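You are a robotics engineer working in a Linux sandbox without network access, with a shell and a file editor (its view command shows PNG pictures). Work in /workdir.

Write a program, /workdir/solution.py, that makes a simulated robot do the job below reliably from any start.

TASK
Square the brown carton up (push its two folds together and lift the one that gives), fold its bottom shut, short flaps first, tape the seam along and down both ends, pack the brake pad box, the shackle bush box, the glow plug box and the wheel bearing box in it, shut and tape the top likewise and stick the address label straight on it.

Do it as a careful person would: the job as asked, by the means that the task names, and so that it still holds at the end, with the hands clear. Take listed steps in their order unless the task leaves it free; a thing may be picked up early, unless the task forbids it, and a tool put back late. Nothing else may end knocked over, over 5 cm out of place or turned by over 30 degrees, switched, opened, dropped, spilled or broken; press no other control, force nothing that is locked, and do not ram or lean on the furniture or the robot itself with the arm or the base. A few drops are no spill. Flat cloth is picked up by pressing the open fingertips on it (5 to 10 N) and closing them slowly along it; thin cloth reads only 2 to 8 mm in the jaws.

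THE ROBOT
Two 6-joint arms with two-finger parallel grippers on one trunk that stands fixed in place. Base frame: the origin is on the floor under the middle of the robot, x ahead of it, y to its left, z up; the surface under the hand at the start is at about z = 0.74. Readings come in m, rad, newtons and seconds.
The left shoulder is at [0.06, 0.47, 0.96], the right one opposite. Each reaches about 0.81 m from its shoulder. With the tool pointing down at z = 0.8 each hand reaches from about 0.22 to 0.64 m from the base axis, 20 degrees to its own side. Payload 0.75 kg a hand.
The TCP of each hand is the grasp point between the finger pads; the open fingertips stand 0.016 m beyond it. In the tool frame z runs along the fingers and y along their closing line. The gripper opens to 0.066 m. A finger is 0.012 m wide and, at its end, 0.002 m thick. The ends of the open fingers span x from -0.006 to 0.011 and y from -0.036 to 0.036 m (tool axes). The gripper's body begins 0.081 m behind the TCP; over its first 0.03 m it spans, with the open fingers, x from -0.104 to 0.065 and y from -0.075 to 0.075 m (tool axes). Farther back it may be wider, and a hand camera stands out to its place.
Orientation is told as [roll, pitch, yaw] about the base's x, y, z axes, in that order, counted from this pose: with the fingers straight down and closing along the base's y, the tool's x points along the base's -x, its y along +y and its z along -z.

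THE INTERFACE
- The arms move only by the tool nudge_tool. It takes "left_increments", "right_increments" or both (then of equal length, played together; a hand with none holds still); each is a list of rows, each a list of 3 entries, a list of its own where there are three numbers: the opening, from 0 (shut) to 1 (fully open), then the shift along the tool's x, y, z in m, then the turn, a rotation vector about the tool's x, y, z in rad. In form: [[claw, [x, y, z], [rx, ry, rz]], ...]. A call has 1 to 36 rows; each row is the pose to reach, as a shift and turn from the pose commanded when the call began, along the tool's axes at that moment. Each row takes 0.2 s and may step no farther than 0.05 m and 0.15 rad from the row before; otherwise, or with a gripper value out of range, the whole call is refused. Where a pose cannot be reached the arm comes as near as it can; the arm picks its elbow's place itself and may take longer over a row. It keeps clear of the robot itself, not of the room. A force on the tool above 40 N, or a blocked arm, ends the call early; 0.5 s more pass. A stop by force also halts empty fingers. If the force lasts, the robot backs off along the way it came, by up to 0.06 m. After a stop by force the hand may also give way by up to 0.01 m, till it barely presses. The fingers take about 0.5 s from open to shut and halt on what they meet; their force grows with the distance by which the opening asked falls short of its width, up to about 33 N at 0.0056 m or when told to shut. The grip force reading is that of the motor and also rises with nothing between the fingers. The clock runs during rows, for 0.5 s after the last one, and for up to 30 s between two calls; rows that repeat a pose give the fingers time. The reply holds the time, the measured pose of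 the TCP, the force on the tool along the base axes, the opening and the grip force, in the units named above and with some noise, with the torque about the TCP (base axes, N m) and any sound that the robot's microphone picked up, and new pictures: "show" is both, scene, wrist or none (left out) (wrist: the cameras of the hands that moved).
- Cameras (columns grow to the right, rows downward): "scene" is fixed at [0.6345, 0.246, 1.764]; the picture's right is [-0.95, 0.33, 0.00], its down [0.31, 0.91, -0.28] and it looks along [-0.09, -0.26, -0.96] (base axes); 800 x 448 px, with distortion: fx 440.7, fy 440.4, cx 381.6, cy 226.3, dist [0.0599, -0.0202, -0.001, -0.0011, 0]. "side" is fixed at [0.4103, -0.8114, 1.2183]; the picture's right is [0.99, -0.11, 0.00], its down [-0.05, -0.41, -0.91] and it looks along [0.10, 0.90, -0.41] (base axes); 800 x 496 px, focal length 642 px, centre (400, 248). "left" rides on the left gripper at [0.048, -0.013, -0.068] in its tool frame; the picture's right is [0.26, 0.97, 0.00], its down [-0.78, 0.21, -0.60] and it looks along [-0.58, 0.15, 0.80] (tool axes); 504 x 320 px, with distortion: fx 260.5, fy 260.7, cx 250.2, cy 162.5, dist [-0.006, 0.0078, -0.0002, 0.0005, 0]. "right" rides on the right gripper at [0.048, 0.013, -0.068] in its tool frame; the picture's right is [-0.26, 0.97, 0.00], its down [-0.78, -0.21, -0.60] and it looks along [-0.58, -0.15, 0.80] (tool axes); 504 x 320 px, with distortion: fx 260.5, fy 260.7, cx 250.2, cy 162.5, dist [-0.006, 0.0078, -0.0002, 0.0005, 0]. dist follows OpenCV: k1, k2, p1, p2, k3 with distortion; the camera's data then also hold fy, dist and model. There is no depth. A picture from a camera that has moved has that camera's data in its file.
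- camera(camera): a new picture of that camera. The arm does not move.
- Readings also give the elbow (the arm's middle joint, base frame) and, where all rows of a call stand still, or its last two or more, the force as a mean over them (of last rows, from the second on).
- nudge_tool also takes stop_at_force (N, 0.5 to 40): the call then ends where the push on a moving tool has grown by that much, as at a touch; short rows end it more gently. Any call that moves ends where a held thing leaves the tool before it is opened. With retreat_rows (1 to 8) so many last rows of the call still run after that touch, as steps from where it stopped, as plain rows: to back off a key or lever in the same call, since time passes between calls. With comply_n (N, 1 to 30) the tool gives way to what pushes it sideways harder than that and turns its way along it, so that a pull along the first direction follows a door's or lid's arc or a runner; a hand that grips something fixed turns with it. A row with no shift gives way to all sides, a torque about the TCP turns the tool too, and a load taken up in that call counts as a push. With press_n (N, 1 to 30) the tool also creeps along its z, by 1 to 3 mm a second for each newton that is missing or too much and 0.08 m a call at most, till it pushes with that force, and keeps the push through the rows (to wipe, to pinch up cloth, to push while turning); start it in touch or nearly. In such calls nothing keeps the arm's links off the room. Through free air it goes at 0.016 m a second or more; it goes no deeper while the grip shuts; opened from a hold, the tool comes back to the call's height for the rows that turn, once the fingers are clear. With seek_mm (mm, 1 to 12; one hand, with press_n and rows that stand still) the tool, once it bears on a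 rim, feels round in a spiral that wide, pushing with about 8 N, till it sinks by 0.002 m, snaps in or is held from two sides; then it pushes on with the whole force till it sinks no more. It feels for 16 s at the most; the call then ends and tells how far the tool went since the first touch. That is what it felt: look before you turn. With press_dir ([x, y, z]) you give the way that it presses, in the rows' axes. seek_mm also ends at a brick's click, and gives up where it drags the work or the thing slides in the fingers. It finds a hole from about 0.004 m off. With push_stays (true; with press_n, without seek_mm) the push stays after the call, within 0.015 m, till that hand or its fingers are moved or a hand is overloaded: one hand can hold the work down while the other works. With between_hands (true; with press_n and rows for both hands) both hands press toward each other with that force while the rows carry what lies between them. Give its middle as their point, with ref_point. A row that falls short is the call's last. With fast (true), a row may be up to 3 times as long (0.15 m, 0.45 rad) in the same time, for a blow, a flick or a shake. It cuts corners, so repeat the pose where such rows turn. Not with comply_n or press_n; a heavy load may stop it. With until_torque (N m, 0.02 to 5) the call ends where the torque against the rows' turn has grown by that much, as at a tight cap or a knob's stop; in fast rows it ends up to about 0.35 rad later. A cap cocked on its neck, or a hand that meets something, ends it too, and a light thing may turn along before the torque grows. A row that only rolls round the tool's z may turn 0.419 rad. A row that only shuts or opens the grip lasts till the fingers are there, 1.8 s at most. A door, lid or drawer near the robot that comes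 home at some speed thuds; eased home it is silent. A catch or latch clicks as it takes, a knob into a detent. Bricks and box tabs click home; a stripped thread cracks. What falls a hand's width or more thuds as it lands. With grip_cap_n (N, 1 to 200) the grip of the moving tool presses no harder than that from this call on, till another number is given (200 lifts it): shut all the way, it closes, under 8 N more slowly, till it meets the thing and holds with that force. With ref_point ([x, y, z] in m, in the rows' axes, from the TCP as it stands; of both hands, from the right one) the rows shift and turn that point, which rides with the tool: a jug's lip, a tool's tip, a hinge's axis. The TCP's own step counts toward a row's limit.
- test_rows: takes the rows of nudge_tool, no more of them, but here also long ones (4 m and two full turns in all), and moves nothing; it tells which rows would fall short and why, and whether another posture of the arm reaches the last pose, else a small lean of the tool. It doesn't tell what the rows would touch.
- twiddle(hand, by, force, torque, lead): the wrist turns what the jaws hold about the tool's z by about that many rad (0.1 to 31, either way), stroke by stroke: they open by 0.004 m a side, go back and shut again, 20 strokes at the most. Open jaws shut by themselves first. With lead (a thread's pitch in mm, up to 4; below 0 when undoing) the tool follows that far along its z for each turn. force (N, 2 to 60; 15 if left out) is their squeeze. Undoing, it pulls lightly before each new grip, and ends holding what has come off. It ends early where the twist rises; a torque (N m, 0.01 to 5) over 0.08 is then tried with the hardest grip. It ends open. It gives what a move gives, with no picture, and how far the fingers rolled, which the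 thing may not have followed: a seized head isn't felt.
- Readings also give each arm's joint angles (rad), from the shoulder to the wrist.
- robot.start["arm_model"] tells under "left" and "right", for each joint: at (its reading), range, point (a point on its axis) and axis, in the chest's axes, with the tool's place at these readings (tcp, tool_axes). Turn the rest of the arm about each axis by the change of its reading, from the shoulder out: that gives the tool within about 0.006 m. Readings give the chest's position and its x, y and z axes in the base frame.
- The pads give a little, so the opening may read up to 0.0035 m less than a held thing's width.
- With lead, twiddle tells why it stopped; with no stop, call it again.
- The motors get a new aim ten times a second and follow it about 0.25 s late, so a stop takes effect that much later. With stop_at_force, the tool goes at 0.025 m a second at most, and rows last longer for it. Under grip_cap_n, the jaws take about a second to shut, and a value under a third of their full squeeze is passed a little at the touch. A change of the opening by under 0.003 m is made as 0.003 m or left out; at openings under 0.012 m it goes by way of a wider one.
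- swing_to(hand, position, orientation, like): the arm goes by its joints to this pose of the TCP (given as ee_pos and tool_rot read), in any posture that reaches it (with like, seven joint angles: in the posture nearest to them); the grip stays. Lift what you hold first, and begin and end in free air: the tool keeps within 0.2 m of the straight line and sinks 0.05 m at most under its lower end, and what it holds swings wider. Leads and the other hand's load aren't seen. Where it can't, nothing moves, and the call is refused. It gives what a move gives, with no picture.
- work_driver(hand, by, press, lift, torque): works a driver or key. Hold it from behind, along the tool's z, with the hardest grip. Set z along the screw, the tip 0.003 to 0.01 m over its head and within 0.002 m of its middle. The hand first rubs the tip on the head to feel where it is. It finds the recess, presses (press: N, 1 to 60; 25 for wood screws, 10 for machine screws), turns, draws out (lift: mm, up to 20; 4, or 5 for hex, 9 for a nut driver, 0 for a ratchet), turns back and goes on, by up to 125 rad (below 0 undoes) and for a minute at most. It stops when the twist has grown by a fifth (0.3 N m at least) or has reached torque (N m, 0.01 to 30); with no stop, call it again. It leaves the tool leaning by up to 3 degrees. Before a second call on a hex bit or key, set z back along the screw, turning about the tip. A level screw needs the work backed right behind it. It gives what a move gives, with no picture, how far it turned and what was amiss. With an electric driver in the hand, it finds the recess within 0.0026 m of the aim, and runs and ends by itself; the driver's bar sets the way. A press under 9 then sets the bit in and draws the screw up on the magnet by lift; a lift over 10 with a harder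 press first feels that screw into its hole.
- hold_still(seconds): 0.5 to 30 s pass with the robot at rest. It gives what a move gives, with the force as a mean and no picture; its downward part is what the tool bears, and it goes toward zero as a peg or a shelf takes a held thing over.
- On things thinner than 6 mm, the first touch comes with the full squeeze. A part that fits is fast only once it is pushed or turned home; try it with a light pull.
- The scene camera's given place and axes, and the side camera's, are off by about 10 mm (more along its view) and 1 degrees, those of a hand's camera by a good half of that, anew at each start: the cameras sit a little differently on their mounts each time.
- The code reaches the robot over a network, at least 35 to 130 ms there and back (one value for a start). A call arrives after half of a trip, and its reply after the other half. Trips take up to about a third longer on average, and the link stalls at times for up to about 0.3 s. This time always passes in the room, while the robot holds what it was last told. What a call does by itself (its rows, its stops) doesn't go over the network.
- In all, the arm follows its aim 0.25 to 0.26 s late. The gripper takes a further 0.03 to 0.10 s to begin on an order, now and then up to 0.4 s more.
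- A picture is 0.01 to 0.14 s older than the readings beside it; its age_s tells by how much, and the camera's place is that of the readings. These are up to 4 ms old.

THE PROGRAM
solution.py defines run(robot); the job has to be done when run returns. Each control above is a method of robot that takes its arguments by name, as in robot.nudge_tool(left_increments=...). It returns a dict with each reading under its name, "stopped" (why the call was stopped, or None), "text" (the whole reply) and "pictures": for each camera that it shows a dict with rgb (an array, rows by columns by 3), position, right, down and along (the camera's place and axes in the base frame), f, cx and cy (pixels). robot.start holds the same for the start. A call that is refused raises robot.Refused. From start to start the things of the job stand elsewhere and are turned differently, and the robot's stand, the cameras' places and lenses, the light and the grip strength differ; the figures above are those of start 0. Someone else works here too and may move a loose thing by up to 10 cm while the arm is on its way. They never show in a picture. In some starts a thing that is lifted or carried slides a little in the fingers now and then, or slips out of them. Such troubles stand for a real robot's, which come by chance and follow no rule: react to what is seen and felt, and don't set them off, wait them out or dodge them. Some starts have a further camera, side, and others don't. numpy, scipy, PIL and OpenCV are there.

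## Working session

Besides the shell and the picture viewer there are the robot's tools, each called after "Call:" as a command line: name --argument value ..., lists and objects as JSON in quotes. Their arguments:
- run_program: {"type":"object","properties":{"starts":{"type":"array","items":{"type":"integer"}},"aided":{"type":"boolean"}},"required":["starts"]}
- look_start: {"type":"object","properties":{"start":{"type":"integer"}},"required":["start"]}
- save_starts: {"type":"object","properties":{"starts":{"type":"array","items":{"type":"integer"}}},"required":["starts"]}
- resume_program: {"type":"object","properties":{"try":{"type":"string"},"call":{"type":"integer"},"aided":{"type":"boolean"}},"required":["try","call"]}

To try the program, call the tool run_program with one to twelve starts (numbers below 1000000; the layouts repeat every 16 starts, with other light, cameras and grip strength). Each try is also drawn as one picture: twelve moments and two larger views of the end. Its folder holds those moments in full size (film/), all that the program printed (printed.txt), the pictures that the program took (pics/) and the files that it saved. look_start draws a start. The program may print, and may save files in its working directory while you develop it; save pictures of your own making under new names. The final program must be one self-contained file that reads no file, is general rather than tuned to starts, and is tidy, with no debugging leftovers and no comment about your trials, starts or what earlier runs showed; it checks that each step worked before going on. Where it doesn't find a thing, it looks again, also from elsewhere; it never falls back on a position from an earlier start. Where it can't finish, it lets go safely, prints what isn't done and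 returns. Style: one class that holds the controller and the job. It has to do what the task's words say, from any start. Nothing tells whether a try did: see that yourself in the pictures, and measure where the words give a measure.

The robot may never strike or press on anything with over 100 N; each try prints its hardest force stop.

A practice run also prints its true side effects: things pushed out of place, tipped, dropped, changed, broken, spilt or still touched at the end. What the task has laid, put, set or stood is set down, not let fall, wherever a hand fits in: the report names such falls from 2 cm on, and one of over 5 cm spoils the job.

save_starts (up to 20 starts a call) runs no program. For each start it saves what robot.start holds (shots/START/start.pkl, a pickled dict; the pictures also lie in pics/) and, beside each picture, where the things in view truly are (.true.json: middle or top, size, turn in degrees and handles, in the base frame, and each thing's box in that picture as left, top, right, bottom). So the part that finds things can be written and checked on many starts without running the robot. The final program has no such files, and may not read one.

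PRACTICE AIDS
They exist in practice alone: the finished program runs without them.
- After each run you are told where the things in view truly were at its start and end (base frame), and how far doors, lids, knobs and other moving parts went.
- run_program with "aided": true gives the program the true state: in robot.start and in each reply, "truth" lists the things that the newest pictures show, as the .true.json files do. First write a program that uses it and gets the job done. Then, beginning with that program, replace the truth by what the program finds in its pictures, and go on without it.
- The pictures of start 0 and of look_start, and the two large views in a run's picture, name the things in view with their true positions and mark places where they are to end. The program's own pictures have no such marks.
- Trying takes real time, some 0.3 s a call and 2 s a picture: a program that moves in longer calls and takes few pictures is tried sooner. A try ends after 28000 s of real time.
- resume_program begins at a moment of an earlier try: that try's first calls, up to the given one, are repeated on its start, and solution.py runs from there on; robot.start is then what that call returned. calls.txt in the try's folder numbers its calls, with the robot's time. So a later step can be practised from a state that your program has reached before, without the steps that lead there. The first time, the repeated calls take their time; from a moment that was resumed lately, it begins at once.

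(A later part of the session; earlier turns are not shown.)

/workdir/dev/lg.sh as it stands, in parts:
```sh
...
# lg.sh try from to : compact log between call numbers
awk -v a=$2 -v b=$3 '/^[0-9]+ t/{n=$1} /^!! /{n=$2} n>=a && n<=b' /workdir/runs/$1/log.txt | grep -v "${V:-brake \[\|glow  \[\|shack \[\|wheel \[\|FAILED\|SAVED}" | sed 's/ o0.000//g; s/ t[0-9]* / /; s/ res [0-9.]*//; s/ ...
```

```bash
cd /workdir; grep -n "SAVED\|TRIES\|FAILED" runs/130_start92/log.txt | head -60; cat dev/devjob.py | head -120
```

```text
12:SAVED 43
38:SAVED 74
51:SAVED 86
77:SAVED 121
89:SAVED 134
99:SAVED 147
309:TRIES 4
310:SAVED 392
330:SAVED 417
340:SAVED 430
350:SAVED 440
378:SAVED 469
448:TRIES 3
449:SAVED 530
477:SAVED 559
505:SAVED 588
515:SAVED 600
538:SAVED 625
548:SAVED 638
758:TRIES 4
759:FAILED tape the top
import sys,os,pickle,glob,traceback; sys.path.insert(0,'/workdir/dev')
from job import *
import job
NS=SimpleNamespace
np.set_printoptions(linewidth=200,suppress=True,precision=3)
def say(*a):
    with open('log.txt','a') as f: print(*a,file=f)
def carton_truth(T):
    """centre, axes (long, across, up the tube), shear and flap angles from the parts in view"""
    T={n.replace('brown carton ','').replace('brown carton','front wall'):t for n,t in T.items() if n.startswith('brown carton') and 'centre' in t}
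    th=[t['now'] if n!='back wall' else 180-t['now'] for n,t in T.items() if n in('left wall','right wall','back wall')]; th=th[0] if th else 88.
    e=np.array([np.cos(rad(th)),np.sin(rad(th)),0]); n=np.array([-e[1],e[0],0])
    W={'front':(-0.0765*e,-Y),'back':(0.0765*e,Y),'left':(-0.1115*X,n),'right':(0.1115*X,-n)}; A=[];B=[];fl={}
    for k,t in T.items():
        w=k.split(); c,o=W[w[0]]
        if w[1]!='wall':
            s=1 if w[1]=='top' else -1; a=rad(t['now']); c=c+s*Z*((0.0505 if w[0] in('front','back') else 0.047)+0.0375*np.cos(a))-o*0.0375*np.sin(a); fl[w[0],w[1]]=t['now']
        A.append(c); B.append(t['centre'])
    if len(A)<3: return None
    A=np.array(A); B=np.array(B); U,S,V=np.linalg.svd((B-B.mean(0)).T@(A-A.mean(0))); R=U@np.diag([1,1,-np.linalg.det(U@V)])@V
    c=B.mean(0)-R@A.mean(0)
    return NS(centre=c,R=R,shear=th,flaps={k:(R@W[k[0]][1],a) for k,a in fl.items()},res=np.abs(A@R.T+c-B).max(),n=len(A))
class Dev(CartonJob):
    peekcams=(); showlabel=False; quiet=False; aided=True
    def __init__(s,robot):
        s.calls=0; s.truth={}; s.known={t['name']:t for t in robot.start.get('truth',[])}
        super().__init__(robot); s.side='side' in robot.start.get('pictures',{})
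        job.fit=s.fit; job.tape_contrast=s.tape_contrast; job.print=lambda *a:say('PRINT',*a)
    def call(s,name,**k):
        try: r=super().call(name,**k)
        except s.robot.Refused as e: s.calls+=1; say('!!',s.calls,'refused',name,str(e)[:150]); raise
        s.calls+=1
        if name=='camera' and 'truth' in r: s.truth.update({t['name']:t for t in r['truth']}); s.known.update(s.truth)
        if name!='camera': s.truth={}
        n=[l for l in r['text'].split('\n') if not l.startswith(('left_','right_','chest','clock','left joints','right joints','stops so'))]
        s.notes=n if name!='camera' else []
        if r.get('stopped') or 'out of reach' in r['text']: say('!!',s.calls,s.caller(),r.get('stopped'),*n)
        return r
    def caller(s,skip=("play","move","go","grip","travel","begin","do","call","caller","fit","seek","<lambda>","<genexpr>","search","swing")):
        return [f.name for f in traceback.extract_stack() if f.name not in skip][-1]
    def play(s,commands,hold,**k):
        super().play(commands,hold,**k)
        if s.quiet: return
        o=f'{s.calls} t{s.reply["clock"]:.0f} {s.caller()}'
        for h in commands:
            p,R=s.pose(h); o+=f' {h[0]}:{np.round(p,3).tolist()} e{np.round((p-s.aim[h].p)*1000).astype(int).tolist()} F{np.round(s.reply[h+"_ft_force"]).astype(int).tolist()} o{s.opening(h):.3f}'
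        say(o.replace(', ',','),*[x[:90] for x in s.notes])
    def tape_contrast(s,views,*a):
        c=TC(views,*a); say('   ~tape',np.round(c.mean(0).filled(np.nan),1).tolist(),'views',np.round(c.mean(1).filled(np.nan),1).tolist()); return c
    def fit(s,views,model,start,spread,crowd=1200,outline=None):
        f=FIT(views,model,start,spread,crowd,outline); m=getattr(model,'func',model).__name__; kw=getattr(model,'keywords',{}); r=f.row; err=''
        def E(T,per=np.pi): return 'err %.0f %.0f %.1f'%(*(1e3*(r[:2]-T[:2])),np.degrees(wrap(r[2]-T[2],per)))
        try:
            K=s.known
            if m=='colour_patch': return f
            if m in('lying_carton','standing_carton'):
                c=carton_truth(s.truth) or carton_truth(K); e=c.R[:,0]; a=np.arctan2(e[1],e[0])
                if m=='lying_carton':
                    a=wrap(a-np.pi/2); err=E(np.r_[(c.centre+0.075*np.cos(rad(c.shear))*rot_z(a)@Y)[:2],a])+' shear %.0f/%.0f'%(np.degrees(r[3]),c.shear)
                else:
                    a=r[2]+wrap(a-r[2]); F=[]
                    for d in (-Y,X,Y,-X):
                        g=[x for (w,k),(n,x) in c.flaps.items() if n@rot_z(a)@d>0.8 and (k=='top')==(c.R[2,2]>0)]; F.append('%.0f'%g[0] if g else '?')
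                    err=E(np.r_[c.centre[:2],a])+' shear %.0f/%.0f flaps '%(np.degrees(r[3]),c.shear)+' '.join('%.0f/%s'%x for x in zip(np.degrees(r[4:]),F))
            if m=='lying_box':
                n=[n for n in BOXES if BOX_COLOURS[n]==kw['colour']][0]; t=K[n]; m=n[:5]; err=E(np.r_[t['centre'][:2],rad(t['yaw'])],np.pi/(1+('wheel' in n)))+f" z{t['centre'][2]} t{t['tilt']} c{f.shares[kw['colour']]:.2f}"
            if m=='lying_gun': t=K['red tape gun']; err=E(np.r_[t['handles'][0][:2],rad(t['yaw'])])
            if 'label' in m: t=K['address label']; err=E(np.r_[t['centre'][:2],rad(t['yaw']+90)])+f" z{t['centre'][2]} t{t['tilt']} w{f.shares['white']:.2f}"
            if m=='held_gun':
                a,b=gun_in_hand(r[None]); err=f"roller {kw['p']+kw['R']@(a[0]+b[0]@ROLLER)} d {np.degrees(r[2]):.1f}"; s.gun_true()
        except Exception as e: err='?'
        say('   ~',s.caller(),m,len(views),r[:2].round(3),'%.0f'%np.degrees(r[2]) if len(r)>2 else '','q%.2f'%f.quality,err)
        if len(views)<12 and s.calls!=getattr(s,'recorded',0): s.recorded=s.calls; s.record(m,views,row=r,start=start,spread=spread,model=model)
        return f
    def pic(s,*cams):
        s.errors.setdefault('side',np.zeros(15)); V=s.look(*([c for c in cams or ['side'] if c!='side' or s.side] or ['scene']))
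        for v in V: cv2.imwrite(f'p{s.calls:03d}_{v.name}.jpg',v.rgb[:,:,::-1])
        s.angles(); return V
    def angles(s):
        c=carton_truth(s.truth)
        if c: say('     carton',c.centre,'long',c.R[:,0].round(2),'up',c.R[:,2].round(2),'shear',c.shear,' '.join(f'{k[0][0]}{k[1][0]}={a:.0f}' for k,(o,a) in sorted(c.flaps.items(),key=lambda x:x[0][::-1])),'res %.3f'%c.res)
        return c
    def record(s,kind,views,**k):
        V=[NS(**{**vars(v),'rgb':cv2.imencode('.jpg',v.rgb,[cv2.IMWRITE_JPEG_QUALITY,97,cv2.IMWRITE_JPEG_SAMPLING_FACTOR,cv2.IMWRITE_JPEG_SAMPLING_FACTOR_444])[1]}) for v in views]
        pickle.dump(dict(kind=kind,views=V,truth=dict(s.truth),known=dict(s.known),errors=s.errors,**k),open(f'rec{s.calls:03d}_{kind}.pkl','wb'))
    def calibrate(s):
        s.quiet=True; V=super().calibrate(); s.quiet=False; s.record('survey',V); say('calibrated',*[np.degrees(s.errors[h][:6]).round(1) for h in HANDS]); return V
    def save(s):
        pickle.dump({k:v for k,v in s.__dict__.items() if k not in('robot','reply','views')},open(f'state{s.calls}.pkl','wb')); say('SAVED',s.calls)
    def restore(s,run,n):
        s.__dict__.update(pickle.load(open(f'/workdir/runs/{run}/state{n}.pkl','rb'))); s.reply=s.robot.start
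    def peek(s):
        if s.caller(('caller','peek','do')) not in s.peeking: return
        s.pic(*s.peekcams); s.show_boxes()
        if s.load['right']: s.gun_true()
        t=s.truth.get('address label')
        if t and 'label' in s.caller(('caller','peek')): say('      label',t['centre'],t['yaw'],t['tilt'],t['foot_top_z'])
    peeking=()
    def gun_true(s):
        t=s.truth.get('red tape gun')
        if not t: return
        c=np.array(t['centre']); hp=np.array(t['handles'][0]); d=unit(c-hp); p,R=s.pose('right'); best=None
        for a in np.arange(-60,60,0.25):
            gy=-unit(R[:,1]-d*(R[:,1]@d)); gz=spin(d*rad(a))@np.cross(d,gy); e=abs(np.degrees(np.arccos(gz[2]))-t['tilt'])+0.15*abs(a)
            if best is None or e<best[0]: best=(e,gz)
        gz=best[1]; gx=spin(-gz*np.arctan2(0.018,0.093))@d; gy=np.cross(gz,gx); ro=hp+0.235*gx-0.033*gy; g=R.T@gx
        k=carton_truth(s.truth); rel=''
        if k: e=k.R[:,0]*np.sign(k.R[0,0]); rel='along %.0f left %.0f up %.0f'%(1e3*(ro-k.centre)@e,1e3*(ro-k.centre)@np.cross(Z,e),1e3*((ro-k.centre)[2]-0.0645))
        say('     roller',ro,rel,'lean %.0f'%np.degrees(np.arctan2(np.hypot(*gx[:2])*np.sign(gx[0]),-gx[2])),'d %.1f'%np.degrees(np.arctan2(g[2],g[0])),'gx.y %.3f'%g[1],'hp',R.T@(hp-p)); return R.T@(hp-p),R.T@np.column_stack([gx,gy,gz])
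    def show_boxes(s):
        if any(n in BOXES for n in s.truth): say('     ',*[f"{n[:5]} {t['centre']} {t['yaw']:.0f} t{t['tilt']}" for n,t in s.truth.items() if n in BOXES])
    def withdraw(s):
        say('WITHDRAW',s.calls); s.pic('scene'); super().withdraw()
    def all(s,first=0,last=99):
        for i,step in list(enumerate(s.steps()))[first:last]:
            say('==',i,step[0]); ok=s.accomplish(*step)
            if s.attempt: say('TRIES',s.attempt+1)
            if not ok: say('FAILED',step[0]); s.pic('scene','side'); return
            s.save()
        say('FINISHED',s.calls); s.pic('scene','side')
```

```bash
cd /workdir; grep -v "^[0-9]* t[0-9]* \(do\|park\|hold_\|take_gun\|put_gun\|measure_gun\|look_round\|run_tape\|find_gun\|tape\)" runs/130_start92/log.txt | awk '/SAVED 147/,/SAVED 392/' | cut -c1-190 | head -50; grep -v "^[0-9]* t[0-9]* " runs/130_start92/log.txt | awk '/SAVED 638/,0' | cut -c1-190 | grep "tape\|PRINT"
```

```text
SAVED 147
== 6 tape the bottom
   ~ find_carton standing_carton 3 [ 0.385 -0.132] -15 q0.77 err 1 2 -0.4 shear 90/89 flaps 45/46 88/88 -43/46 88/87
   ~ find_gun lying_gun 3 [ 0.371 -0.399] 2 q0.94 err 6 3 -0.3
   ~ confirm lying_gun 2 [ 0.371 -0.4  ] 2 q0.97 err 6 2 -0.1
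     roller [ 0.42  -0.145  1.014] along 37 left -2 up 84 lean 15 d 50.3 gx.y 0.010 hp [-0.013 -0.001 -0.033]
   ~ measure_gun held_gun 2 [-0.013 -0.033] 50 q0.63 roller [ 0.423 -0.145  1.014] d 50.2
   ~ find_carton standing_carton 3 [ 0.386 -0.13 ] -15 q0.72 err 1 2 -0.4 shear 88/89 flaps -45/90 82/90 -43/90 84/90
   ~tape [0.5, 0.5, 0.5, 0.5, 0.5, 0.5, 0.5, 0.5, 0.6, 0.7, 0.7] views [0.7, 0.6, 0.8, 0.8, 0.1, 0.1]
   ~tape [nan, nan] views [nan, nan, nan, nan, nan, nan]
   ~tape [0.2, 0.2] views [nan, nan, 0.4, 0.4, nan, -0.3]
   ~ find_carton standing_carton 3 [ 0.386 -0.129] -15 q0.76 err 1 3 0.3 shear 89/89 flaps 76/90 83/90 -43/90 84/90
   ~ find_gun lying_gun 3 [ 0.366 -0.395] -2 q0.88 err 5 6 -0.6
   ~ confirm lying_gun 2 [ 0.367 -0.399] -1 q0.92 err 6 2 -0.4
     roller [ 0.42  -0.145  1.015] along 37 left -3 up 85 lean 14 d 50.1 gx.y 0.013 hp [-0.013 -0.001 -0.034]
   ~ measure_gun held_gun 2 [-0.013 -0.031] 50 q0.65 roller [ 0.423 -0.145  1.013] d 49.7
   ~ find_carton standing_carton 3 [ 0.386 -0.129] -15 q0.72 err 1 2 -0.5 shear 89/89 flaps -45/90 83/90 -43/90 84/90
   ~tape [0.5, 0.5, 0.5, 0.5, 0.5, 0.5, 0.5, 0.5, 0.6, 0.7, 0.7] views [0.7, 0.6, 0.8, 0.8, 0.1, 0.1]
   ~tape [nan, nan] views [nan, nan, nan, nan, nan, nan]
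   ~tape [0.2, 0.2] views [nan, nan, 0.4, 0.4, nan, -0.2]
   ~ find_carton standing_carton 3 [ 0.386 -0.13 ] -15 q0.76 err 1 1 0.1 shear 90/89 flaps 76/90 82/90 -43/90 84/90
   ~ find_gun lying_gun 3 [ 0.366 -0.393] -2 q0.84 err 4 8 -1.1
   ~ confirm lying_gun 2 [ 0.364 -0.398] -1 q0.82 err 2 3 -0.0
     roller [ 0.422 -0.144  1.013] along 39 left -3 up 83 lean 15 d 50.6 gx.y 0.006 hp [-0.012 -0.001 -0.033]
   ~ measure_gun held_gun 2 [-0.015 -0.03 ] 50 q0.63 roller [ 0.426 -0.141  1.013] d 50.4
   ~ find_carton standing_carton 3 [ 0.386 -0.128] -15 q0.72 err 0 2 -0.2 shear 88/89 flaps -46/90 83/90 -43/90 83/90
   ~tape [0.5, 0.5, 0.5, 0.5, 0.5, 0.5, 0.5, 0.5, 0.6, 0.7, 0.7] views [0.7, 0.6, 0.8, 0.8, 0.2, 0.1]
   ~tape [nan, nan] views [nan, nan, nan, nan, nan, nan]
   ~tape [0.2, 0.2] views [nan, nan, 0.5, 0.4, nan, -0.2]
   ~ find_carton standing_carton 3 [ 0.387 -0.127] -15 q0.73 err 1 3 -0.3 shear 89/89 flaps -46/90 83/90 -43/90 83/90
   ~ find_gun lying_gun 3 [ 0.368 -0.397] -1 q0.87 err 5 5 -1.0
   ~ confirm lying_gun 2 [ 0.366 -0.4  ] -0 q0.91 err 3 2 -0.3
     roller [ 0.422 -0.143  1.014] along 38 left -3 up 84 lean 14 d 50.1 gx.y 0.009 hp [-0.012 -0.001 -0.034]
   ~ measure_gun held_gun 2 [-0.013 -0.032] 50 q0.64 roller [ 0.426 -0.143  1.014] d 49.7
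   ~ find_carton standing_carton 3 [ 0.387 -0.127] -15 q0.73 err 1 2 -0.1 shear 89/89 flaps -46/90 83/90 -43/90 83/90
   ~tape [0.5, 0.5, 0.5, 0.5, 0.5, 0.5, 0.5, 0.5, 0.6, 0.6, 0.7] views [0.7, 0.6, 0.8, 0.8, 0.2, 0.1]
   ~tape [nan, nan] views [nan, nan, nan, nan, nan, nan]
   ~tape [0.2, 0.2] views [nan, nan, 0.5, 0.4, nan, -0.2]
TRIES 4
SAVED 392
== 17 tape the top
   ~tape [0.4, 0.5, 0.5, 0.5, 0.5, 0.5, 0.5, 0.6, 0.6, 0.6, 0.7] views [0.8, 0.5, 0.8, 0.8, 0.3, 0.2]
   ~tape [nan, nan] views [nan, nan, nan, nan, nan, nan]
   ~tape [0.2, 0.2] views [nan, nan, 0.4, 0.4, nan, -0.3]
   ~tape [0.5, 0.5, 0.5, 0.5, 0.5, 0.5, 0.5, 0.5, 0.5, 0.6, 0.7] views [0.8, 0.5, 0.8, 0.8, 0.3, 0.1]
   ~tape [nan, nan] views [nan, nan, nan, nan, nan, nan]
   ~tape [0.1, 0.2] views [nan, nan, 0.4, 0.4, nan, -0.3]
   ~tape [0.5, 0.5, 0.5, 0.5, 0.5, 0.5, 0.5, 0.6, 0.6, 0.6, 0.7] views [0.8, 0.5, 0.8, 0.8, 0.2, 0.2]
   ~tape [nan, nan] views [nan, nan, nan, nan, nan, nan]
   ~tape [0.2, 0.2] views [nan, nan, 0.4, 0.4, nan, -0.2]
   ~tape [0.5, 0.5, 0.5, 0.5, 0.5, 0.5, 0.5, 0.5, 0.6, 0.7, 0.7] views [0.8, 0.5, 0.8, 0.8, 0.3, 0.1]
   ~tape [nan, nan] views [nan, nan, nan, nan, nan, nan]
   ~tape [0.2, 0.2] views [nan, nan, 0.4, 0.4, nan, -0.3]
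FAILED tape the top
```

View /workdir/runs/130_start92/p885_scene.jpg

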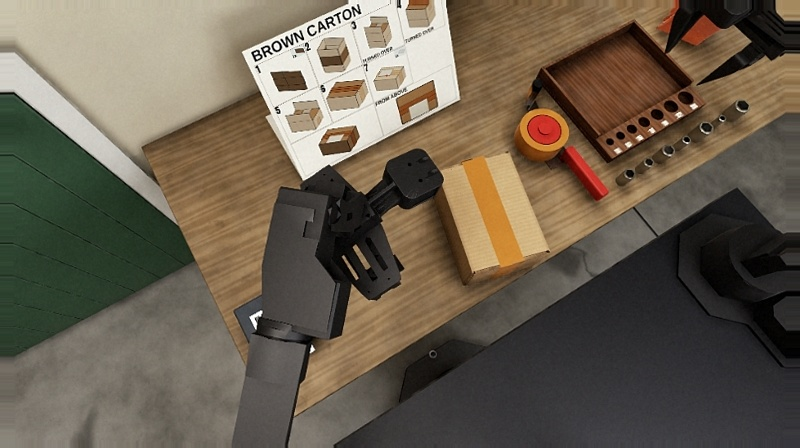

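```bash
cd /workdir; cat src/30_vision.py
```

```text
# ---- Fitting models to pictures
# A model turns rows of parameters into faces (each a corner and its two sides) and into coloured points.

def colour_map(rgb, colour):
    """How well each pixel has one of the colours that are named, from 0 to 1."""
    red, green, blue = cv2.split(np.log(cv2.GaussianBlur(rgb, (0, 0), 0.7) + np.float32(12)))
    u, v = red - green, blue - green
    return np.clip(0.5 + 5 * np.max([np.min([a * u + b * v + c * green - least for a, b, c, least in COLOURS[name]], 0)
                                     for name in colour.split()], 0), 0, 1)


def edge_map(rgb):
    """How clearly an edge runs through each pixel, for eight directions."""
    logs = cv2.GaussianBlur(np.log(rgb + np.float32(20)), (0, 0), 1)
    dx, dy = cv2.Sobel(logs, -1, 1, 0), cv2.Sobel(logs, -1, 0, 1)
    tensor = cv2.GaussianBlur(np.dstack([(a * b).sum(2) for a, b in ((dx, dx), (dx, dy), (dy, dy))]), (0, 0), 0.8)
    turns = np.arange(8) * np.pi / 4
    sharp = np.maximum(tensor @ np.float32([-1 - 2 * np.cos(turns), -4 * np.sin(turns), -1 + 2 * np.cos(turns)]), 0)
    return sharp / (sharp + 0.2)


def unveiled(rgb):
    """The pixels that do not show the black robot, which reaches in from the picture's border."""
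    smooth = cv2.blur(rgb, (3, 3))
    black = cv2.morphologyEx(np.uint8((smooth.max(2) < 52) & (np.ptp(smooth, 2) < 16)), cv2.MORPH_OPEN, np.ones((7, 7)))
    regions = cv2.connectedComponents(np.pad(black, 1, constant_values=1))[1]
    return 1 - cv2.dilate(np.float32(regions == regions[0, 0])[1:-1, 1:-1], np.ones((7, 7)))


def project(view, points):
    local = (points - view.pose[0]) @ view.pose[1]
    return local[..., :2] / np.maximum(local[..., 2:], 1e-3) * np.diag(view.K)[:2] + view.K[:2, 2]


def sample(picture, pixels, *layer):
    """The picture's values at pixel places; zero outside it."""
    column, row = np.moveaxis(np.rint(pixels).astype(int), -1, 0)
    inside = (row >= 0) & (row < picture.shape[0]) & (column >= 0) & (column < picture.shape[1])
    return picture[(row * inside, column * inside) + layer] * inside


def hidden(eye, points, faces):
    """Which points, given for each row of faces, lie behind a face."""
    frames = faces[:, :, [1, 2, 0]] - [ZERO, ZERO, eye]
    s, t, depth = np.moveaxis((points - eye)[:, None] @ np.linalg.inv(frames), -1, 0)
    return ((depth > 1.004) & (np.minimum(s, t) > 0.01) & (np.maximum(s, t) < depth - 0.01)).any(1)


def agreement(view, maps, faces, points):
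    """For the edges and for each colour: how well the maps bear the model out, as far as it is in sight."""
    def share(values, pixels, among=True):
        return values.mean(1) / np.maximum((sample(maps["free"], pixels) * among).mean(1), 0.4 * np.mean(among))

    shares = {}
    for colour in points:
        pixels = project(view, points[colour])
        shares[colour] = sample(maps[colour], pixels).mean(1) if colour == "dark" else share(sample(maps[colour], pixels), pixels)
    if faces is not None:
        corner, a, b = np.moveaxis(faces, 2, 0)
        starts, sides = np.hstack([corner, corner, corner + a, corner + b]), np.hstack([a, b, b, a])
        along = (starts[:, :, None] + np.linspace(0.08, 0.92, 7)[:, None] * sides[:, :, None]).reshape(len(faces), -1, 3)
        pixels, shown = project(view, along), ~hidden(view.pose[0], along, faces)
        run = pixels[:, 1::7] - pixels[:, ::7]
        direction = np.rint(np.arctan2(run[..., 1], run[..., 0]) * 8 / np.pi).astype(int) % 8
        shares["edges"] = share(sample(maps["edges"], pixels, np.repeat(direction, 7, 1)) * shown, pixels, shown if len(faces) == 1 else True)
    return shares


def feature_maps(view, colours, scale, outline):
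    """What a view is matched by; the edges are the picture's own, or those round the colour `outline`."""
    maps, picture = {"free": unveiled(view.rgb)}, view.rgb
    for colour in colours:
        maps[colour] = colour_map(view.rgb, colour.removeprefix("no "))
        if colour == outline:
            maps[colour] = cv2.morphologyEx(maps[colour], cv2.MORPH_CLOSE, np.ones((int(0.003 * scale + 1) * 2 + 1,) * 2))
            picture = 100 * cv2.merge([maps[colour]] * 3) + 80
        maps[colour] *= (-1 if colour.startswith("no ") else 1) * (1 if colour == "dark" else maps["free"])
    return {**maps, "edges": edge_map(picture) * maps["free"][..., None]}


def fit(views, model, start, spread, crowd=1200, outline=None):
    """The parameters within start ± spread that suit the views best, found by evolution from coarse to fine.
    Their quality, from 0 to 1, is how well the two best views bear out the edges, or else the first colour."""
    def soften(sharp, blur, scale):
        soft = {name: cv2.GaussianBlur(picture, (0, 0), blur * scale) for name, picture in sharp.items()}
        soft["edges"] -= cv2.blur(sharp["edges"], (int(3 * blur * scale + 6) * 2 + 1,) * 2)
        return {**soft, "edges": soft["edges"] * (2 + 400 * blur)}

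    def score(rows):
        shape = model(rows)
        return sum(sum(agreement(view, soft, *shape).values()) for view, soft in zip(views, blurred))

    start, spread, random = np.array(start, float), np.array(spread, float), np.random.default_rng(0)
    faces, points = model(start[None])
    lead = "edges" if faces is not None else next(iter(points))
    middle = (faces[:, :, 0] if faces is not None else points[lead]).mean((0, 1))
    scales = [view.K[0, 0] / np.linalg.norm(middle - view.pose[0]) for view in views]
    maps = [feature_maps(view, points, scale, outline) for view, scale in zip(views, scales)]
    rows = np.vstack([start, start + spread * random.uniform(-1, 1, (crowd, len(start)))])
    for blur in (0.008, 0.003, 0.001):
        blurred = [soften(sharp, blur, scale) for sharp, scale in zip(maps, scales)]
        for generation in range(7):
            if generation in (2, 4) and len(start) > 4:  # each flap once through its whole swing
                sweeps = np.where(np.eye(len(start), dtype=bool)[4:], np.linspace(start - spread, start + spread, 33 + generation)[:, None], best[0])
                rows = np.vstack([rows[:60], *sweeps])
            best = rows[np.argsort(-np.concatenate([score(part) for part in np.array_split(rows, 1 + len(rows) // 300)]))[:12]]
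            parents, mates = best[random.integers(12, size=(2, 120))]
            rows = np.where(random.random(parents.shape) < 0.25, mates, parents)
            size = spread * np.exp(random.uniform(-5, -0.7, (120, 1))) * (random.random(rows.shape) < 2.5 / len(start))
            rows = np.vstack([best, np.clip(rows + size * random.normal(size=rows.shape), start - spread, start + spread)])
    each = [agreement(view, {**sharp, "edges": cv2.dilate(sharp["edges"], None)}, *model(best[:1])) for view, sharp in zip(views, maps)]
    shares = {name: np.sort([share[name][0] for share in each])[-2:].mean() for name in each[0]}
    return SimpleNamespace(model=model, row=best[0], shares=shares, quality=shares[lead])


def heading(yaw):
    return np.stack([np.cos(yaw), np.sin(yaw), 0 * yaw], -1)


def placed(rows, points, z=TABLE):
    """Points of a thing whose x, y and yaw head each row."""
    along = heading(rows[:, 2])
    return np.c_[rows[:, :2], np.full(len(rows), z)][:, None] + points @ np.stack([along, np.cross(Z, along), 0 * along + Z], 1)


def sleeve(middle, a, b, c):
    """The four faces that run along c from round the parallelogram a, b."""
    middle, a, b, c = np.broadcast_arrays(middle, a, b, c)
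    corner = middle - (a + b) / 2
    return np.stack([np.stack([corner + shift, side, c], 1) for shift, side in ((0, a), (a, b), (a + b, -a), (b, -b))], 1)


def table_edge(rows):
    """Rows: x of the table's near edge."""
    corners = rows[:, :, None] * X + np.outer([-0.55, -0.1], Y) + TABLE * Z
    return np.stack(np.broadcast_arrays(corners, 0.45 * Y, 0.002 * X), 2), {}


def lying_carton(rows):
    """Rows: x, y and yaw of the long wall that lies on the table, and the angle of the short walls to it."""
    along, shear = heading(rows[:, 2]), rows[:, 3:]
    across, length = np.cross(Z, along), HEIGHT + 2 * FLAP
    up = (SHORT - 0.003 * np.cos(shear)) * (Z * np.sin(shear) - across * np.cos(shear))
    middle = np.c_[rows[:, :2], np.full(len(rows), TABLE + 0.003)] + up / 2 - length / 2 * along
    return sleeve(middle, (LONG - 0.003 * np.cos(shear)) * across, up, length * along), {}


def standing_carton(rows, rim):
    """Rows: x, y, yaw, the angle between the walls, and how far the right, far, left and near flaps are folded in."""
    walls = sleeve(np.c_[rows[:, :2], np.full(len(rows), TABLE)], LONG * heading(rows[:, 2]),
                   SHORT * heading(rows[:, 2] + rows[:, 3]), (rim - TABLE) * Z)
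    corner, side, up = np.moveaxis(walls, 2, 0)
    along, angles = side / np.linalg.norm(side, axis=2, keepdims=True), rows[:, 4:, None]
    hinge = corner + up + 0.003 * along - np.outer([0, 0.005, 0, 0.005], Z)
    flaps = np.stack([hinge, side - 0.006 * along, FLAP * (Z * np.cos(angles) + np.cross(Z, along) * np.sin(angles))], 2)
    return np.hstack([walls, flaps]), {}


def colour_patch(rows, size, colour):
    """Rows: x and y of a box, whichever way it is turned."""
    centre = np.c_[rows, np.full(len(rows), TABLE + 0.7 * size[2])][:, None]
    return None, {colour: centre + disc(ZERO, (0.01, 0.022), [0], 8), "no " + colour: centre + disc(ZERO, [0.08], [0])}


def lying_box(rows, size, colour):
    """Rows: x, y, yaw and the height of the box's underside."""
    along = heading(rows[:, 2])
    end = np.c_[rows[:, :2], rows[:, 3] + size[2] / 2] - size[0] / 2 * along
    points = placed(rows, grid((-0.45, 0.45, 7), (-0.43, 0.43, 5), (0.1, 0.92, 3)) * size, 0) + rows[:, None, 3:] * Z
    return sleeve(end, size[1] * np.cross(Z, along), size[2] * Z, size[0] * along), {colour: points, colour + " white": points}


def box_found(found):
    """The block that a fit of lying_box stands for."""
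    size = found.model.keywords["size"]
    return SimpleNamespace(**vars(found), **vars(block(at_height(found.row, found.row[3] + size[2] / 2), rot_z(found.row[2]), size)))


def disc(centre, radii, heights, count=14):
    return np.array([[centre[0] + r * np.cos(a), centre[1] + r * np.sin(a), z]
                     for r in radii for z in heights for a in np.arange(count) * 2 * np.pi / count + 100 * (r + z)])


def lying_gun(rows):
    """Rows: x, y and yaw of the handle's middle."""
    points = {"red": np.vstack([grid((-0.057, 0.064, 8), (-0.01, 0.01, 2), (-0.014, 0.014, 2)), disc(ROLL, (0.02, 0.033), [0.024])]),
              "orange": disc(ROLL, (0.041, 0.051), [0.024]), "dark": disc(ROLLER, (0.004, 0.008), [0.025], 4)}
    return None, {colour: placed(rows, points[colour], TABLE + 0.029) for colour in points}


def gun_in_hand(rows):
    """The handle's middle and the gun's axes, in tool axes. Rows: x and z of that middle,
    the gun's turn about the jaws' closing line, and its sway toward one jaw."""
    axes = Rotation.from_euler("YXZ", np.c_[-rows[:, 2], np.full(len(rows), np.pi), rows[:, 3]]).as_matrix()
    return rows[:, :1] * X + rows[:, 1:2] * Z, axes


def held_gun(rows, p, R):
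    """The gun as it looks from its side plate's side, in a tool that stands at p, R."""
    middle, axes = gun_in_hand(rows)
    middle, turned = (p + middle @ R.T)[:, None], (R @ axes).transpose(0, 2, 1)
    corners = middle + np.c_[PLATE, np.full(len(PLATE), -0.029)] @ turned
    faces = np.stack(np.broadcast_arrays(corners[:, :-1], np.diff(corners, axis=1), 0.002 * turned[:, 2:]), 2)
    return faces, {"red": middle + grid((-0.055, 0.04, 8), (-0.009, 0.009, 2), (-0.014, -0.005, 2)) @ turned,
                   "dark": middle + (ROLLER + [[0.009, 0, -0.022], [0.004, -0.008, -0.022], [0.008, 0.005, -0.022]]) @ turned}


def stuck_label(rows, z=RIM + 0.002):
    """Rows: x, y and yaw of the label."""
    corner, along, across = np.moveaxis(placed(rows, np.array([[-1, -1, 0], [1, -1, 0], [-1, 1, 0]]) * (*LABEL, 0) / 2, z), 1, 0)
    white = grid((-0.47, 0.47, 9), (-0.46, 0.46, 7), (0, 0, 1)) * (*LABEL, 0)
    return np.stack([corner, along - corner, across - corner], 1)[:, None], {"white": placed(rows, white, z)}


def lying_label(rows):
    """The same on its feeder."""
    faces, points = stuck_label(rows, TABLE + FEEDER[2])
    dark = np.vstack([grid((-0.028, 0.08, 8), (-0.05, 0.05, 2), (0, 0, 1)), grid((0.065, 0.08, 2), (-0.04, 0.04, 4), (0, 0, 1))])
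    return faces, {**points, "dark": placed(rows, dark, TABLE + FEEDER[2])}


def tape_contrast(views, spots, normal, across):
    """For each view, how much more orange spots are than the card beside them; masked where it does not show them."""
    contrasts = []
    for view in views:
        pixels = project(view, spots + np.array([-0.058, -0.006, 0.006, 0.058])[:, None, None] * across)
        logs = np.log(cv2.blur(view.rgb, (3, 3)) + 12.0)
        tint = sample(logs[..., 0] - logs[..., 2], pixels)
        shown = sample(unveiled(view.rgb), pixels).all(0) & (unit(view.pose[0] - spots.mean(0)) @ normal > 0.15)
        contrasts.append(np.where(shown, tint[1:3].min(0) - tint[::3].mean(0), np.nan))
    return np.ma.masked_invalid(contrasts)
```

```bash
cd /workdir; for t in 93 98 100; do echo == $t; awk '/== 17/,0' runs/130_start$t/log.txt | sed 's/ o0.000//g; s/ res [0-9.]*//; s/; the commanded pose.*//; s/\([^0-9]\)0\./\1./g' | grep -v "park\|~tape\|find_carton\|find_gun" | cut -c1-170 | head -48; done
```

```text
== 93
== 17 tape the top
436 t882 take_gun r:[.412,-.451,.849] e[-1,0,0] F[5,0,-3] o.050
   ~ confirm lying_gun 2 [ .372 -.447] -7 q.85 err 7 0 -.7
439 t884 take_gun r:[.412,-.452,.769] e[-2,0,-1] F[1,0,2] o.050
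440 t888 take_gun r:[.41,-.452,.767] e[-3,0,-2] F[-2,0,3] o.022
441 t891 take_gun r:[.523,-.466,.962] e[-2,-1,-4] F[0,0,-8] o.022
442 t893 take_gun r:[.524,-.467,.963] e[-1,-2,-4] F[0,0,-8] o.022
443 t894 take_gun r:[.427,-.45,1.094] e[1,-3,-2] F[0,0,-7] o.022
444 t898 measure_gun r:[.391,-.378,1.145] e[0,1,0] F[5,0,-2] o.022
445 t900 measure_gun r:[.409,-.136,1.146] e[1,-1,0] F[-6,-5,-7] o.022
446 t904 measure_gun l:[.47,.096,.968] e[1,1,-1] F[1,0,3] o.066
448 t912 measure_gun l:[.213,.039,1.032] e[1,1,-2] F[1,-6,1] o.066
     roller [ .419 -.151  .943] along 38 left -1 up 86 lean 14 d 50.2 gx.y .016 hp [-.014  .003 -.032]
   ~ measure_gun held_gun 2 [-.013 -.03 ] 51 q.66 roller [ .425 -.15   .942] d 50.5
451 t920 measure_gun r:[.392,-.379,1.145] e[1,0,0] F[5,0,-1] o.022
452 t925 hold_flaps l:[.361,-.131,.943] e[-2,0,-2] F[-5,12,-1] o.066
453 t928 hold_flaps l:[.359,-.134,.857] e[-4,-3,0] F[2,-5,22] o.066
454 t930 run_tape r:[.391,-.379,1.065] e[0,0,1] F[0,0,-1] o.022
455 t934 run_tape r:[.572,-.177,1.005] e[-2,1,0] F[-11,-4,-6] o.022
456 t935 run_tape r:[.549,-.17,1.002] e[-8,12,-3] F[12,1,-5] o.023 heard: rip
457 t938 run_tape r:[.513,-.167,1.071] e[-10,12,-1] F[10,5,-1] o.022 heard: rip
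458 t941 run_tape r:[.451,-.151,1.064] e[-4,2,-1] F[3,0,6] o.022 heard: snap, rip
459 t943 run_tape r:[.423,-.142,1.063] e[-3,1,-1] F[5,2,7] o.022 heard: rip
460 t945 hold_side l:[.344,-.126,.889] e[0,0,-3] F[4,-12,-3] o.066
461 t946 hold_side l:[.371,-.027,.89] e[2,2,-2] F[3,-8,-3]
463 t960 hold_side l:[.41,-.046,.887] e[0,0,-1] F[-7,7,1]
464 t963 hold_side l:[.407,-.069,.856] e[2,-2,0] F[2,-2,20]
PRINT tape the top: the tape has parted
WITHDRAW 464
     carton [ .383 -.139  .792] long [-.96  .28  .  ] up [. . 1.] shear 89.9 bb=90 bt=90 ft=90 lt=90 rt=90
466 t965 withdraw r:[.425,-.193,1.14] e[0,0,-2] F[4,3,-2] o.022 heard: snap
467 t969 put_gun_back r:[.423,-.424,1.096] e[0,0,0] F[-7,-2,-9] o.022
468 t971 put_gun_back r:[.52,-.448,.965] e[0,0,-1] F[-8,-1,-6] o.022
469 t972 put_gun_back r:[.518,-.449,.925] e[-1,-1,-2] F[0,0,-1] o.022
470 t977 put_gun_back r:[.406,-.449,.768] e[0,0,-1] F[2,1,3] o.022
471 t978 put_gun_back r:[.405,-.45,.767] e[-1,0,-2] F[1,1,0] o.050
472 t980 put_gun_back r:[.406,-.45,.89] e[0,0,1] F[0,0,-3] o.050
473 t982 withdraw l:[.406,-.07,.857] e[0,-2,0] F[0,0,19] o.012
474 t984 withdraw l:[.409,-.048,1.02] e[-1,1,0] F[0,0,-3] o.012
475 t986 withdraw r:[.408,-.451,.892] e[2,-1,3] F[1,1,-3] o.062
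476 t990 withdraw r:[.406,-.449,1.021] e[0,0,1] F[0,0,-3] o.062
482 t1000 look_round l:[.297,.051,1.108] e[1,1,-2] F[-4,8,-6] o.066 r:[.474,-.333,1.108] e[-1,-1,-2] F[-7,-2,-4] o.066
494 t1010 take_gun r:[.413,-.449,.849] e[1,0,0] F[6,0,-2] o.050
   ~ confirm lying_gun 2 [ .369 -.444] -7 q.85 err 5 0 -.7
497 t1013 take_gun r:[.411,-.448,.767] e[-1,1,-2] F[2,-1,2] o.050
498 t1016 take_gun r:[.411,-.447,.767] e[-2,1,-2] F[1,0,5] o.022
499 t1020 take_gun r:[.523,-.463,.963] e[-1,-1,-3] F[0,-2,-8] o.022
500 t1021 take_gun r:[.523,-.463,.964] e[0,-2,-3] F[1,0,-6] o.022
== 98
== 17 tape the top
468 t919 take_gun r:[.405,-.45,.849] e[-3,-2,0] F[6,1,-1] o.050
   ~ confirm lying_gun 2 [ .364 -.446] -2 q.89 err -1 1 -.4
471 t922 take_gun r:[.407,-.451,.767] e[-1,-2,-2] F[1,0,2] o.050
472 t925 take_gun r:[.405,-.45,.765] e[-3,-1,-4] F[-2,0,2] o.022
473 t929 take_gun r:[.519,-.455,.961] e[-1,-1,-6] F[1,0,-9] o.022
474 t930 take_gun r:[.519,-.455,.961] e[-1,-1,-5] F[2,1,-8] o.022
475 t932 take_gun r:[.421,-.443,1.09] e[0,0,-6] F[0,0,-7] o.022
476 t936 measure_gun r:[.393,-.381,1.145] e[1,0,-1] F[5,0,0] o.022
477 t938 measure_gun r:[.41,-.135,1.144] e[-1,3,-1] F[-4,-4,-8] o.022
478 t941 measure_gun l:[.469,.095,.968] e[0,0,-2] F[2,-1,2] o.066
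480 t949 measure_gun l:[.21,.037,1.034] e[-1,-2,0] F[1,-6,0] o.066
     roller [ .422 -.158  .942] along 34 left -7 up 86 lean 15 d 48.9 gx.y .008 hp [-.012  .001 -.033]
   ~ measure_gun held_gun 2 [-.006 -.033] 50 q.65 roller [ .424 -.158  .939] d 50.2
483 t957 measure_gun r:[.392,-.382,1.142] e[0,-1,-4] F[6,-1,-2] o.022
484 t963 hold_flaps l:[.365,-.136,.944] e[-1,-2,-1] F[-2,13,-1] o.066
485 t966 hold_flaps l:[.364,-.132,.854] e[-3,1,-2] F[1,-6,22] o.066
486 t967 run_tape r:[.394,-.375,1.065] e[0,-1,-1] F[0,0,-1] o.022
487 t971 run_tape r:[.579,-.173,1.005] e[0,1,-2] F[-12,-5,-6] o.022
488 t972 run_tape r:[.556,-.169,1.003] e[-6,9,-4] F[16,2,-2] o.023 heard: rip
489 t976 run_tape r:[.519,-.165,1.072] e[-8,11,-2] F[10,5,-1] o.022 heard: rip
490 t980 run_tape r:[.457,-.149,1.063] e[-3,1,-4] F[5,1,6] o.022 heard: snap, rip
491 t981 run_tape r:[.427,-.137,1.063] e[-3,1,-3] F[6,3,6] o.022 heard: rip
492 t983 hold_side l:[.348,-.126,.887] e[1,2,-5] F[3,-10,-2] o.066
493 t984 hold_side l:[.372,-.031,.887] e[0,0,-5] F[3,-9,-2]
495 t999 hold_side l:[.414,-.05,.887] e[0,-1,-1] F[-4,4,0]
496 t1001 hold_side l:[.409,-.072,.854] e[0,-1,-2] F[3,-3,19]
PRINT tape the top: the tape has parted
WITHDRAW 496
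     carton [ .391 -.143  .792] long [-.97  .26 -.  ] up [-. -.  1.] shear 88.4 bb=90 bt=90 ft=90 lt=90 rt=90
498 t1003 withdraw r:[.43,-.189,1.144] e[0,0,-3] F[6,5,-1] o.022 heard: snap
499 t1008 put_gun_back r:[.413,-.436,1.095] e[1,0,-1] F[-6,-1,-8] o.022
500 t1009 put_gun_back r:[.514,-.448,.965] e[2,-2,-1] F[-7,-1,-6] o.022
501 t1011 put_gun_back r:[.513,-.449,.924] e[1,-2,-2] F[1,2,-2] o.022
502 t1015 put_gun_back r:[.399,-.449,.767] e[0,-1,-2] F[2,1,0] o.022
503 t1017 put_gun_back r:[.398,-.449,.767] e[-1,-1,-2] F[-1,1,2] o.050
504 t1018 put_gun_back r:[.401,-.449,.887] e[2,-1,-2] F[0,0,-2] o.050
505 t1020 withdraw l:[.407,-.072,.854] e[-1,-1,-2] F[-1,0,19] o.012
506 t1023 withdraw l:[.415,-.05,1.018] e[1,1,-2] F[0,0,-3] o.012
507 t1024 withdraw r:[.402,-.45,.89] e[2,-2,1] F[1,0,-2] o.062
508 t1028 withdraw r:[.398,-.446,1.019] e[-2,2,-1] F[0,0,-4] o.062
514 t1039 look_round l:[.3,.05,1.108] e[0,0,-2] F[-4,9,-6] o.066 r:[.478,-.334,1.109] e[0,-1,-1] F[-6,-2,-3] o.066
526 t1048 take_gun r:[.401,-.451,.851] e[-2,-2,2] F[5,0,-2] o.050
   ~ confirm lying_gun 2 [ .361 -.447] -2 q.94 err -1 1 -1.5
529 t1050 take_gun r:[.402,-.449,.769] e[-1,0,0] F[1,-1,2] o.050
530 t1054 take_gun r:[.402,-.449,.768] e[-1,0,-1] F[2,-1,6] o.022
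531 t1058 take_gun r:[.515,-.451,.962] e[0,1,-5] F[0,1,-8] o.022
532 t1059 take_gun r:[.515,-.452,.963] e[0,1,-4] F[4,1,-7] o.022
== 100
== 17 tape the top
426 t866 take_gun r:[.407,-.546,.85] e[-1,1,0] F[5,0,-2] o.050
   ~ confirm lying_gun 2 [ .365 -.55 ] 3 q.87 err -0 0 .8
429 t869 take_gun r:[.408,-.545,.768] e[0,1,-1] F[1,-1,2] o.050
430 t873 take_gun r:[.406,-.545,.768] e[-2,2,-2] F[-1,0,4] o.022
431 t876 take_gun r:[.519,-.542,.963] e[-1,0,-3] F[0,-1,-8] o.022
432 t878 take_gun r:[.519,-.542,.964] e[-1,0,-2] F[0,0,-7] o.022
433 t880 take_gun r:[.421,-.55,1.093] e[1,-4,-3] F[1,0,-7] o.022
!! 434 measure_gun stopped in row 18 (right hand): the held thing left the tool
PRINT tape the top: a move ended early: stopped in row 18 (right hand): the held thing left the tool
WITHDRAW 434
     carton [ .388 -.15   .793] long [-.96  .29 -.  ] up [-.  .  1.] shear 87.4 bt=39 ft=39 lt=89 rt=88
436 t886 withdraw r:[.414,-.525,1.125] e[1,1,12] F[-4,2,-3]
438 t891 put_gun_back r:[.414,-.548,1.101] e[1,0,5] F[-4,1,-4]
439 t893 put_gun_back r:[.515,-.544,.971] e[1,0,5] F[-6,1,-1]
440 t894 put_gun_back r:[.516,-.544,.931] e[3,0,5] F[0,-1,1]
441 t899 put_gun_back r:[.401,-.55,.773] e[0,-2,4] F[-4,1,16]
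442 t901 put_gun_back r:[.403,-.551,.773] e[1,-3,4] F[-2,-1,11] o.049
443 t902 put_gun_back r:[.399,-.551,.888] e[-2,-3,-1] F[0,0,-2] o.049
444 t904 withdraw l:[.372,.143,1.128] e[-1,0,2] F[0,0,-3] o.066
445 t905 withdraw l:[.372,.15,1.158] e[-2,1,8] F[-6,5,-5] o.066
446 t906 withdraw r:[.401,-.551,.89] e[0,-3,1] F[3,-1,-2] o.061
447 t909 withdraw r:[.401,-.552,1.02] e[0,-4,0] F[0,1,-3] o.061
454 t923 look_round l:[.299,.043,1.109] e[0,1,-1] F[-4,4,-2] o.066 r:[.478,-.34,1.11] e[1,0,0] F[-7,-2,-4] o.066
466 t933 look_round r:[.587,-.621,1.071] e[1,0,-1] F[-10,4,-4] o.066
470 t939 look_round r:[.381,-.642,1.074] e[0,-1,1] F[-3,2,-1] o.066
474 t947 look_round r:[.659,-.523,1.067] e[0,-1,-2] F[-11,1,-5] o.066
PRINT tape the top: the tape gun is not to be seen
WITHDRAW 477
     carton [ .388 -.15   .792] long [-.96  .28 -.  ] up [-. -.  1.] shear 87.4 bt=39 ft=39 lt=89 rt=88
479 t955 withdraw l:[.372,.14,1.126] e[-1,0,1] F[2,-2,1] o.066
480 t956 withdraw l:[.373,.146,1.149] e[-1,-1,0] F[-6,4,-6] o.066
481 t958 withdraw r:[.377,-.408,1.125] e[-2,0,-1] F[5,-1,1] o.066
482 t959 withdraw r:[.378,-.415,1.149] e[-1,0,-1] F[-5,-1,-5] o.066
487 t964 look_round l:[.298,.043,1.109] e[-1,1,-1] F[-5,8,-5] o.066 r:[.475,-.339,1.108] e[-2,1,-2] F[-7,-2,-4] o.066
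499 t974 look_round r:[.586,-.621,1.07] e[0,1,-2] F[-11,3,-5] o.066
503 t980 look_round r:[.383,-.643,1.074] e[2,-2,1] F[-4,3,-1] o.066
507 t988 look_round r:[.663,-.522,1.068] e[4,-1,-1] F[-8,1,-3] o.066
PRINT tape the top: the tape gun is not to be seen
WITHDRAW 510
     carton [ .388 -.15   .792] long [-.96  .28 -.  ] up [-.  .  1.] shear 87.4 bt=39 ft=39 lt=89 rt=88
512 t996 withdraw l:[.373,.14,1.124] e[-1,0,-1] F[3,-3,1] o.066
513 t997 withdraw l:[.373,.144,1.148] e[0,-2,-1] F[-2,2,-2] o.066
514 t999 withdraw r:[.377,-.407,1.126] e[-1,1,0] F[3,0,2] o.066
515 t1000 withdraw r:[.378,-.415,1.153] e[0,0,2] F[-5,0,-4] o.066
520 t1005 look_round l:[.298,.042,1.109] e[0,0,-1] F[-4,8,-5] o.066 r:[.477,-.339,1.111] e[0,1,1] F[-8,-2,-4] o.066
532 t1014 look_round r:[.588,-.623,1.071] e[2,-2,-1] F[-12,3,-4] o.066
536 t1021 look_round r:[.381,-.645,1.076] e[0,-4,2] F[-3,3,-1] o.066
```

```bash
cd /workdir; ls runs/130_start93/*.jpg runs/130_start100/*.jpg; grep -n "567\|566\|565" runs/130_start93/log.txt | cut -c1-220; python3 - <<'E'
import cv2,glob,numpy as np
a=[cv2.imread(f) for f in (sorted(glob.glob('runs/130_start93/p*_scene.jpg'))[-1],sorted(glob.glob('runs/130_start100/p*_scene.jpg'))[-1])]
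b=[cv2.imread(f) for f in sorted(glob.glob('runs/130_start93/p*_side.jpg'))[-1:]+sorted(glob.glob('runs/130_start100/p*_side.jpg'))[-1:]]
im=np.hstack(a)
if b: im=np.vstack([im,np.hstack(b+b[:2-len(b)])])
cv2.imwrite('v/m.png',im)
E
```

```text
runs/130_start100/p318_scene.jpg
runs/130_start100/p435_scene.jpg
runs/130_start100/p478_scene.jpg
runs/130_start100/p511_scene.jpg
runs/130_start100/p544_scene.jpg
runs/130_start100/p559_scene.jpg
runs/130_start100/p559_side.jpg
runs/130_start93/p345_scene.jpg
runs/130_start93/p465_scene.jpg
runs/130_start93/p523_scene.jpg
runs/130_start93/p568_scene.jpg
runs/130_start93/p610_scene.jpg
runs/130_start93/p625_scene.jpg
runs/130_start93/p625_side.jpg
208:271 t565 pick r:[0.348,0.014,0.776] e[0,-1,-2] F[1,0,2] o0.066
209:272 t567 pick r:[0.348,0.014,0.775] e[0,-2,-3] F[5,6,7] o0.052
224:286 t591 pick l:[0.566,0.239,0.77] e[0,2,-2] F[1,-1,3] o0.066
225:287 t593 pick l:[0.565,0.239,0.769] e[-1,2,-3] F[-7,3,4] o0.043
226:288 t595 pick l:[0.565,0.239,0.897] e[0,2,-3] F[1,0,-5] o0.043
298:359 t740 pick l:[0.566,0.129,0.888] e[-2,2,-12] F[-2,2,-5] o0.056
479:566 t1174 park l:[0.374,0.138,1.126] e[-1,0,1] F[-6,5,-4] o0.066
480:!! 567 measure_gun stopped in row 9 (right hand): the held thing left the tool; the commanded pose is now the measured one heard: thud stopped in row 9 (right hand): the held thing left the tool; the commanded pose i
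482:WITHDRAW 567
```

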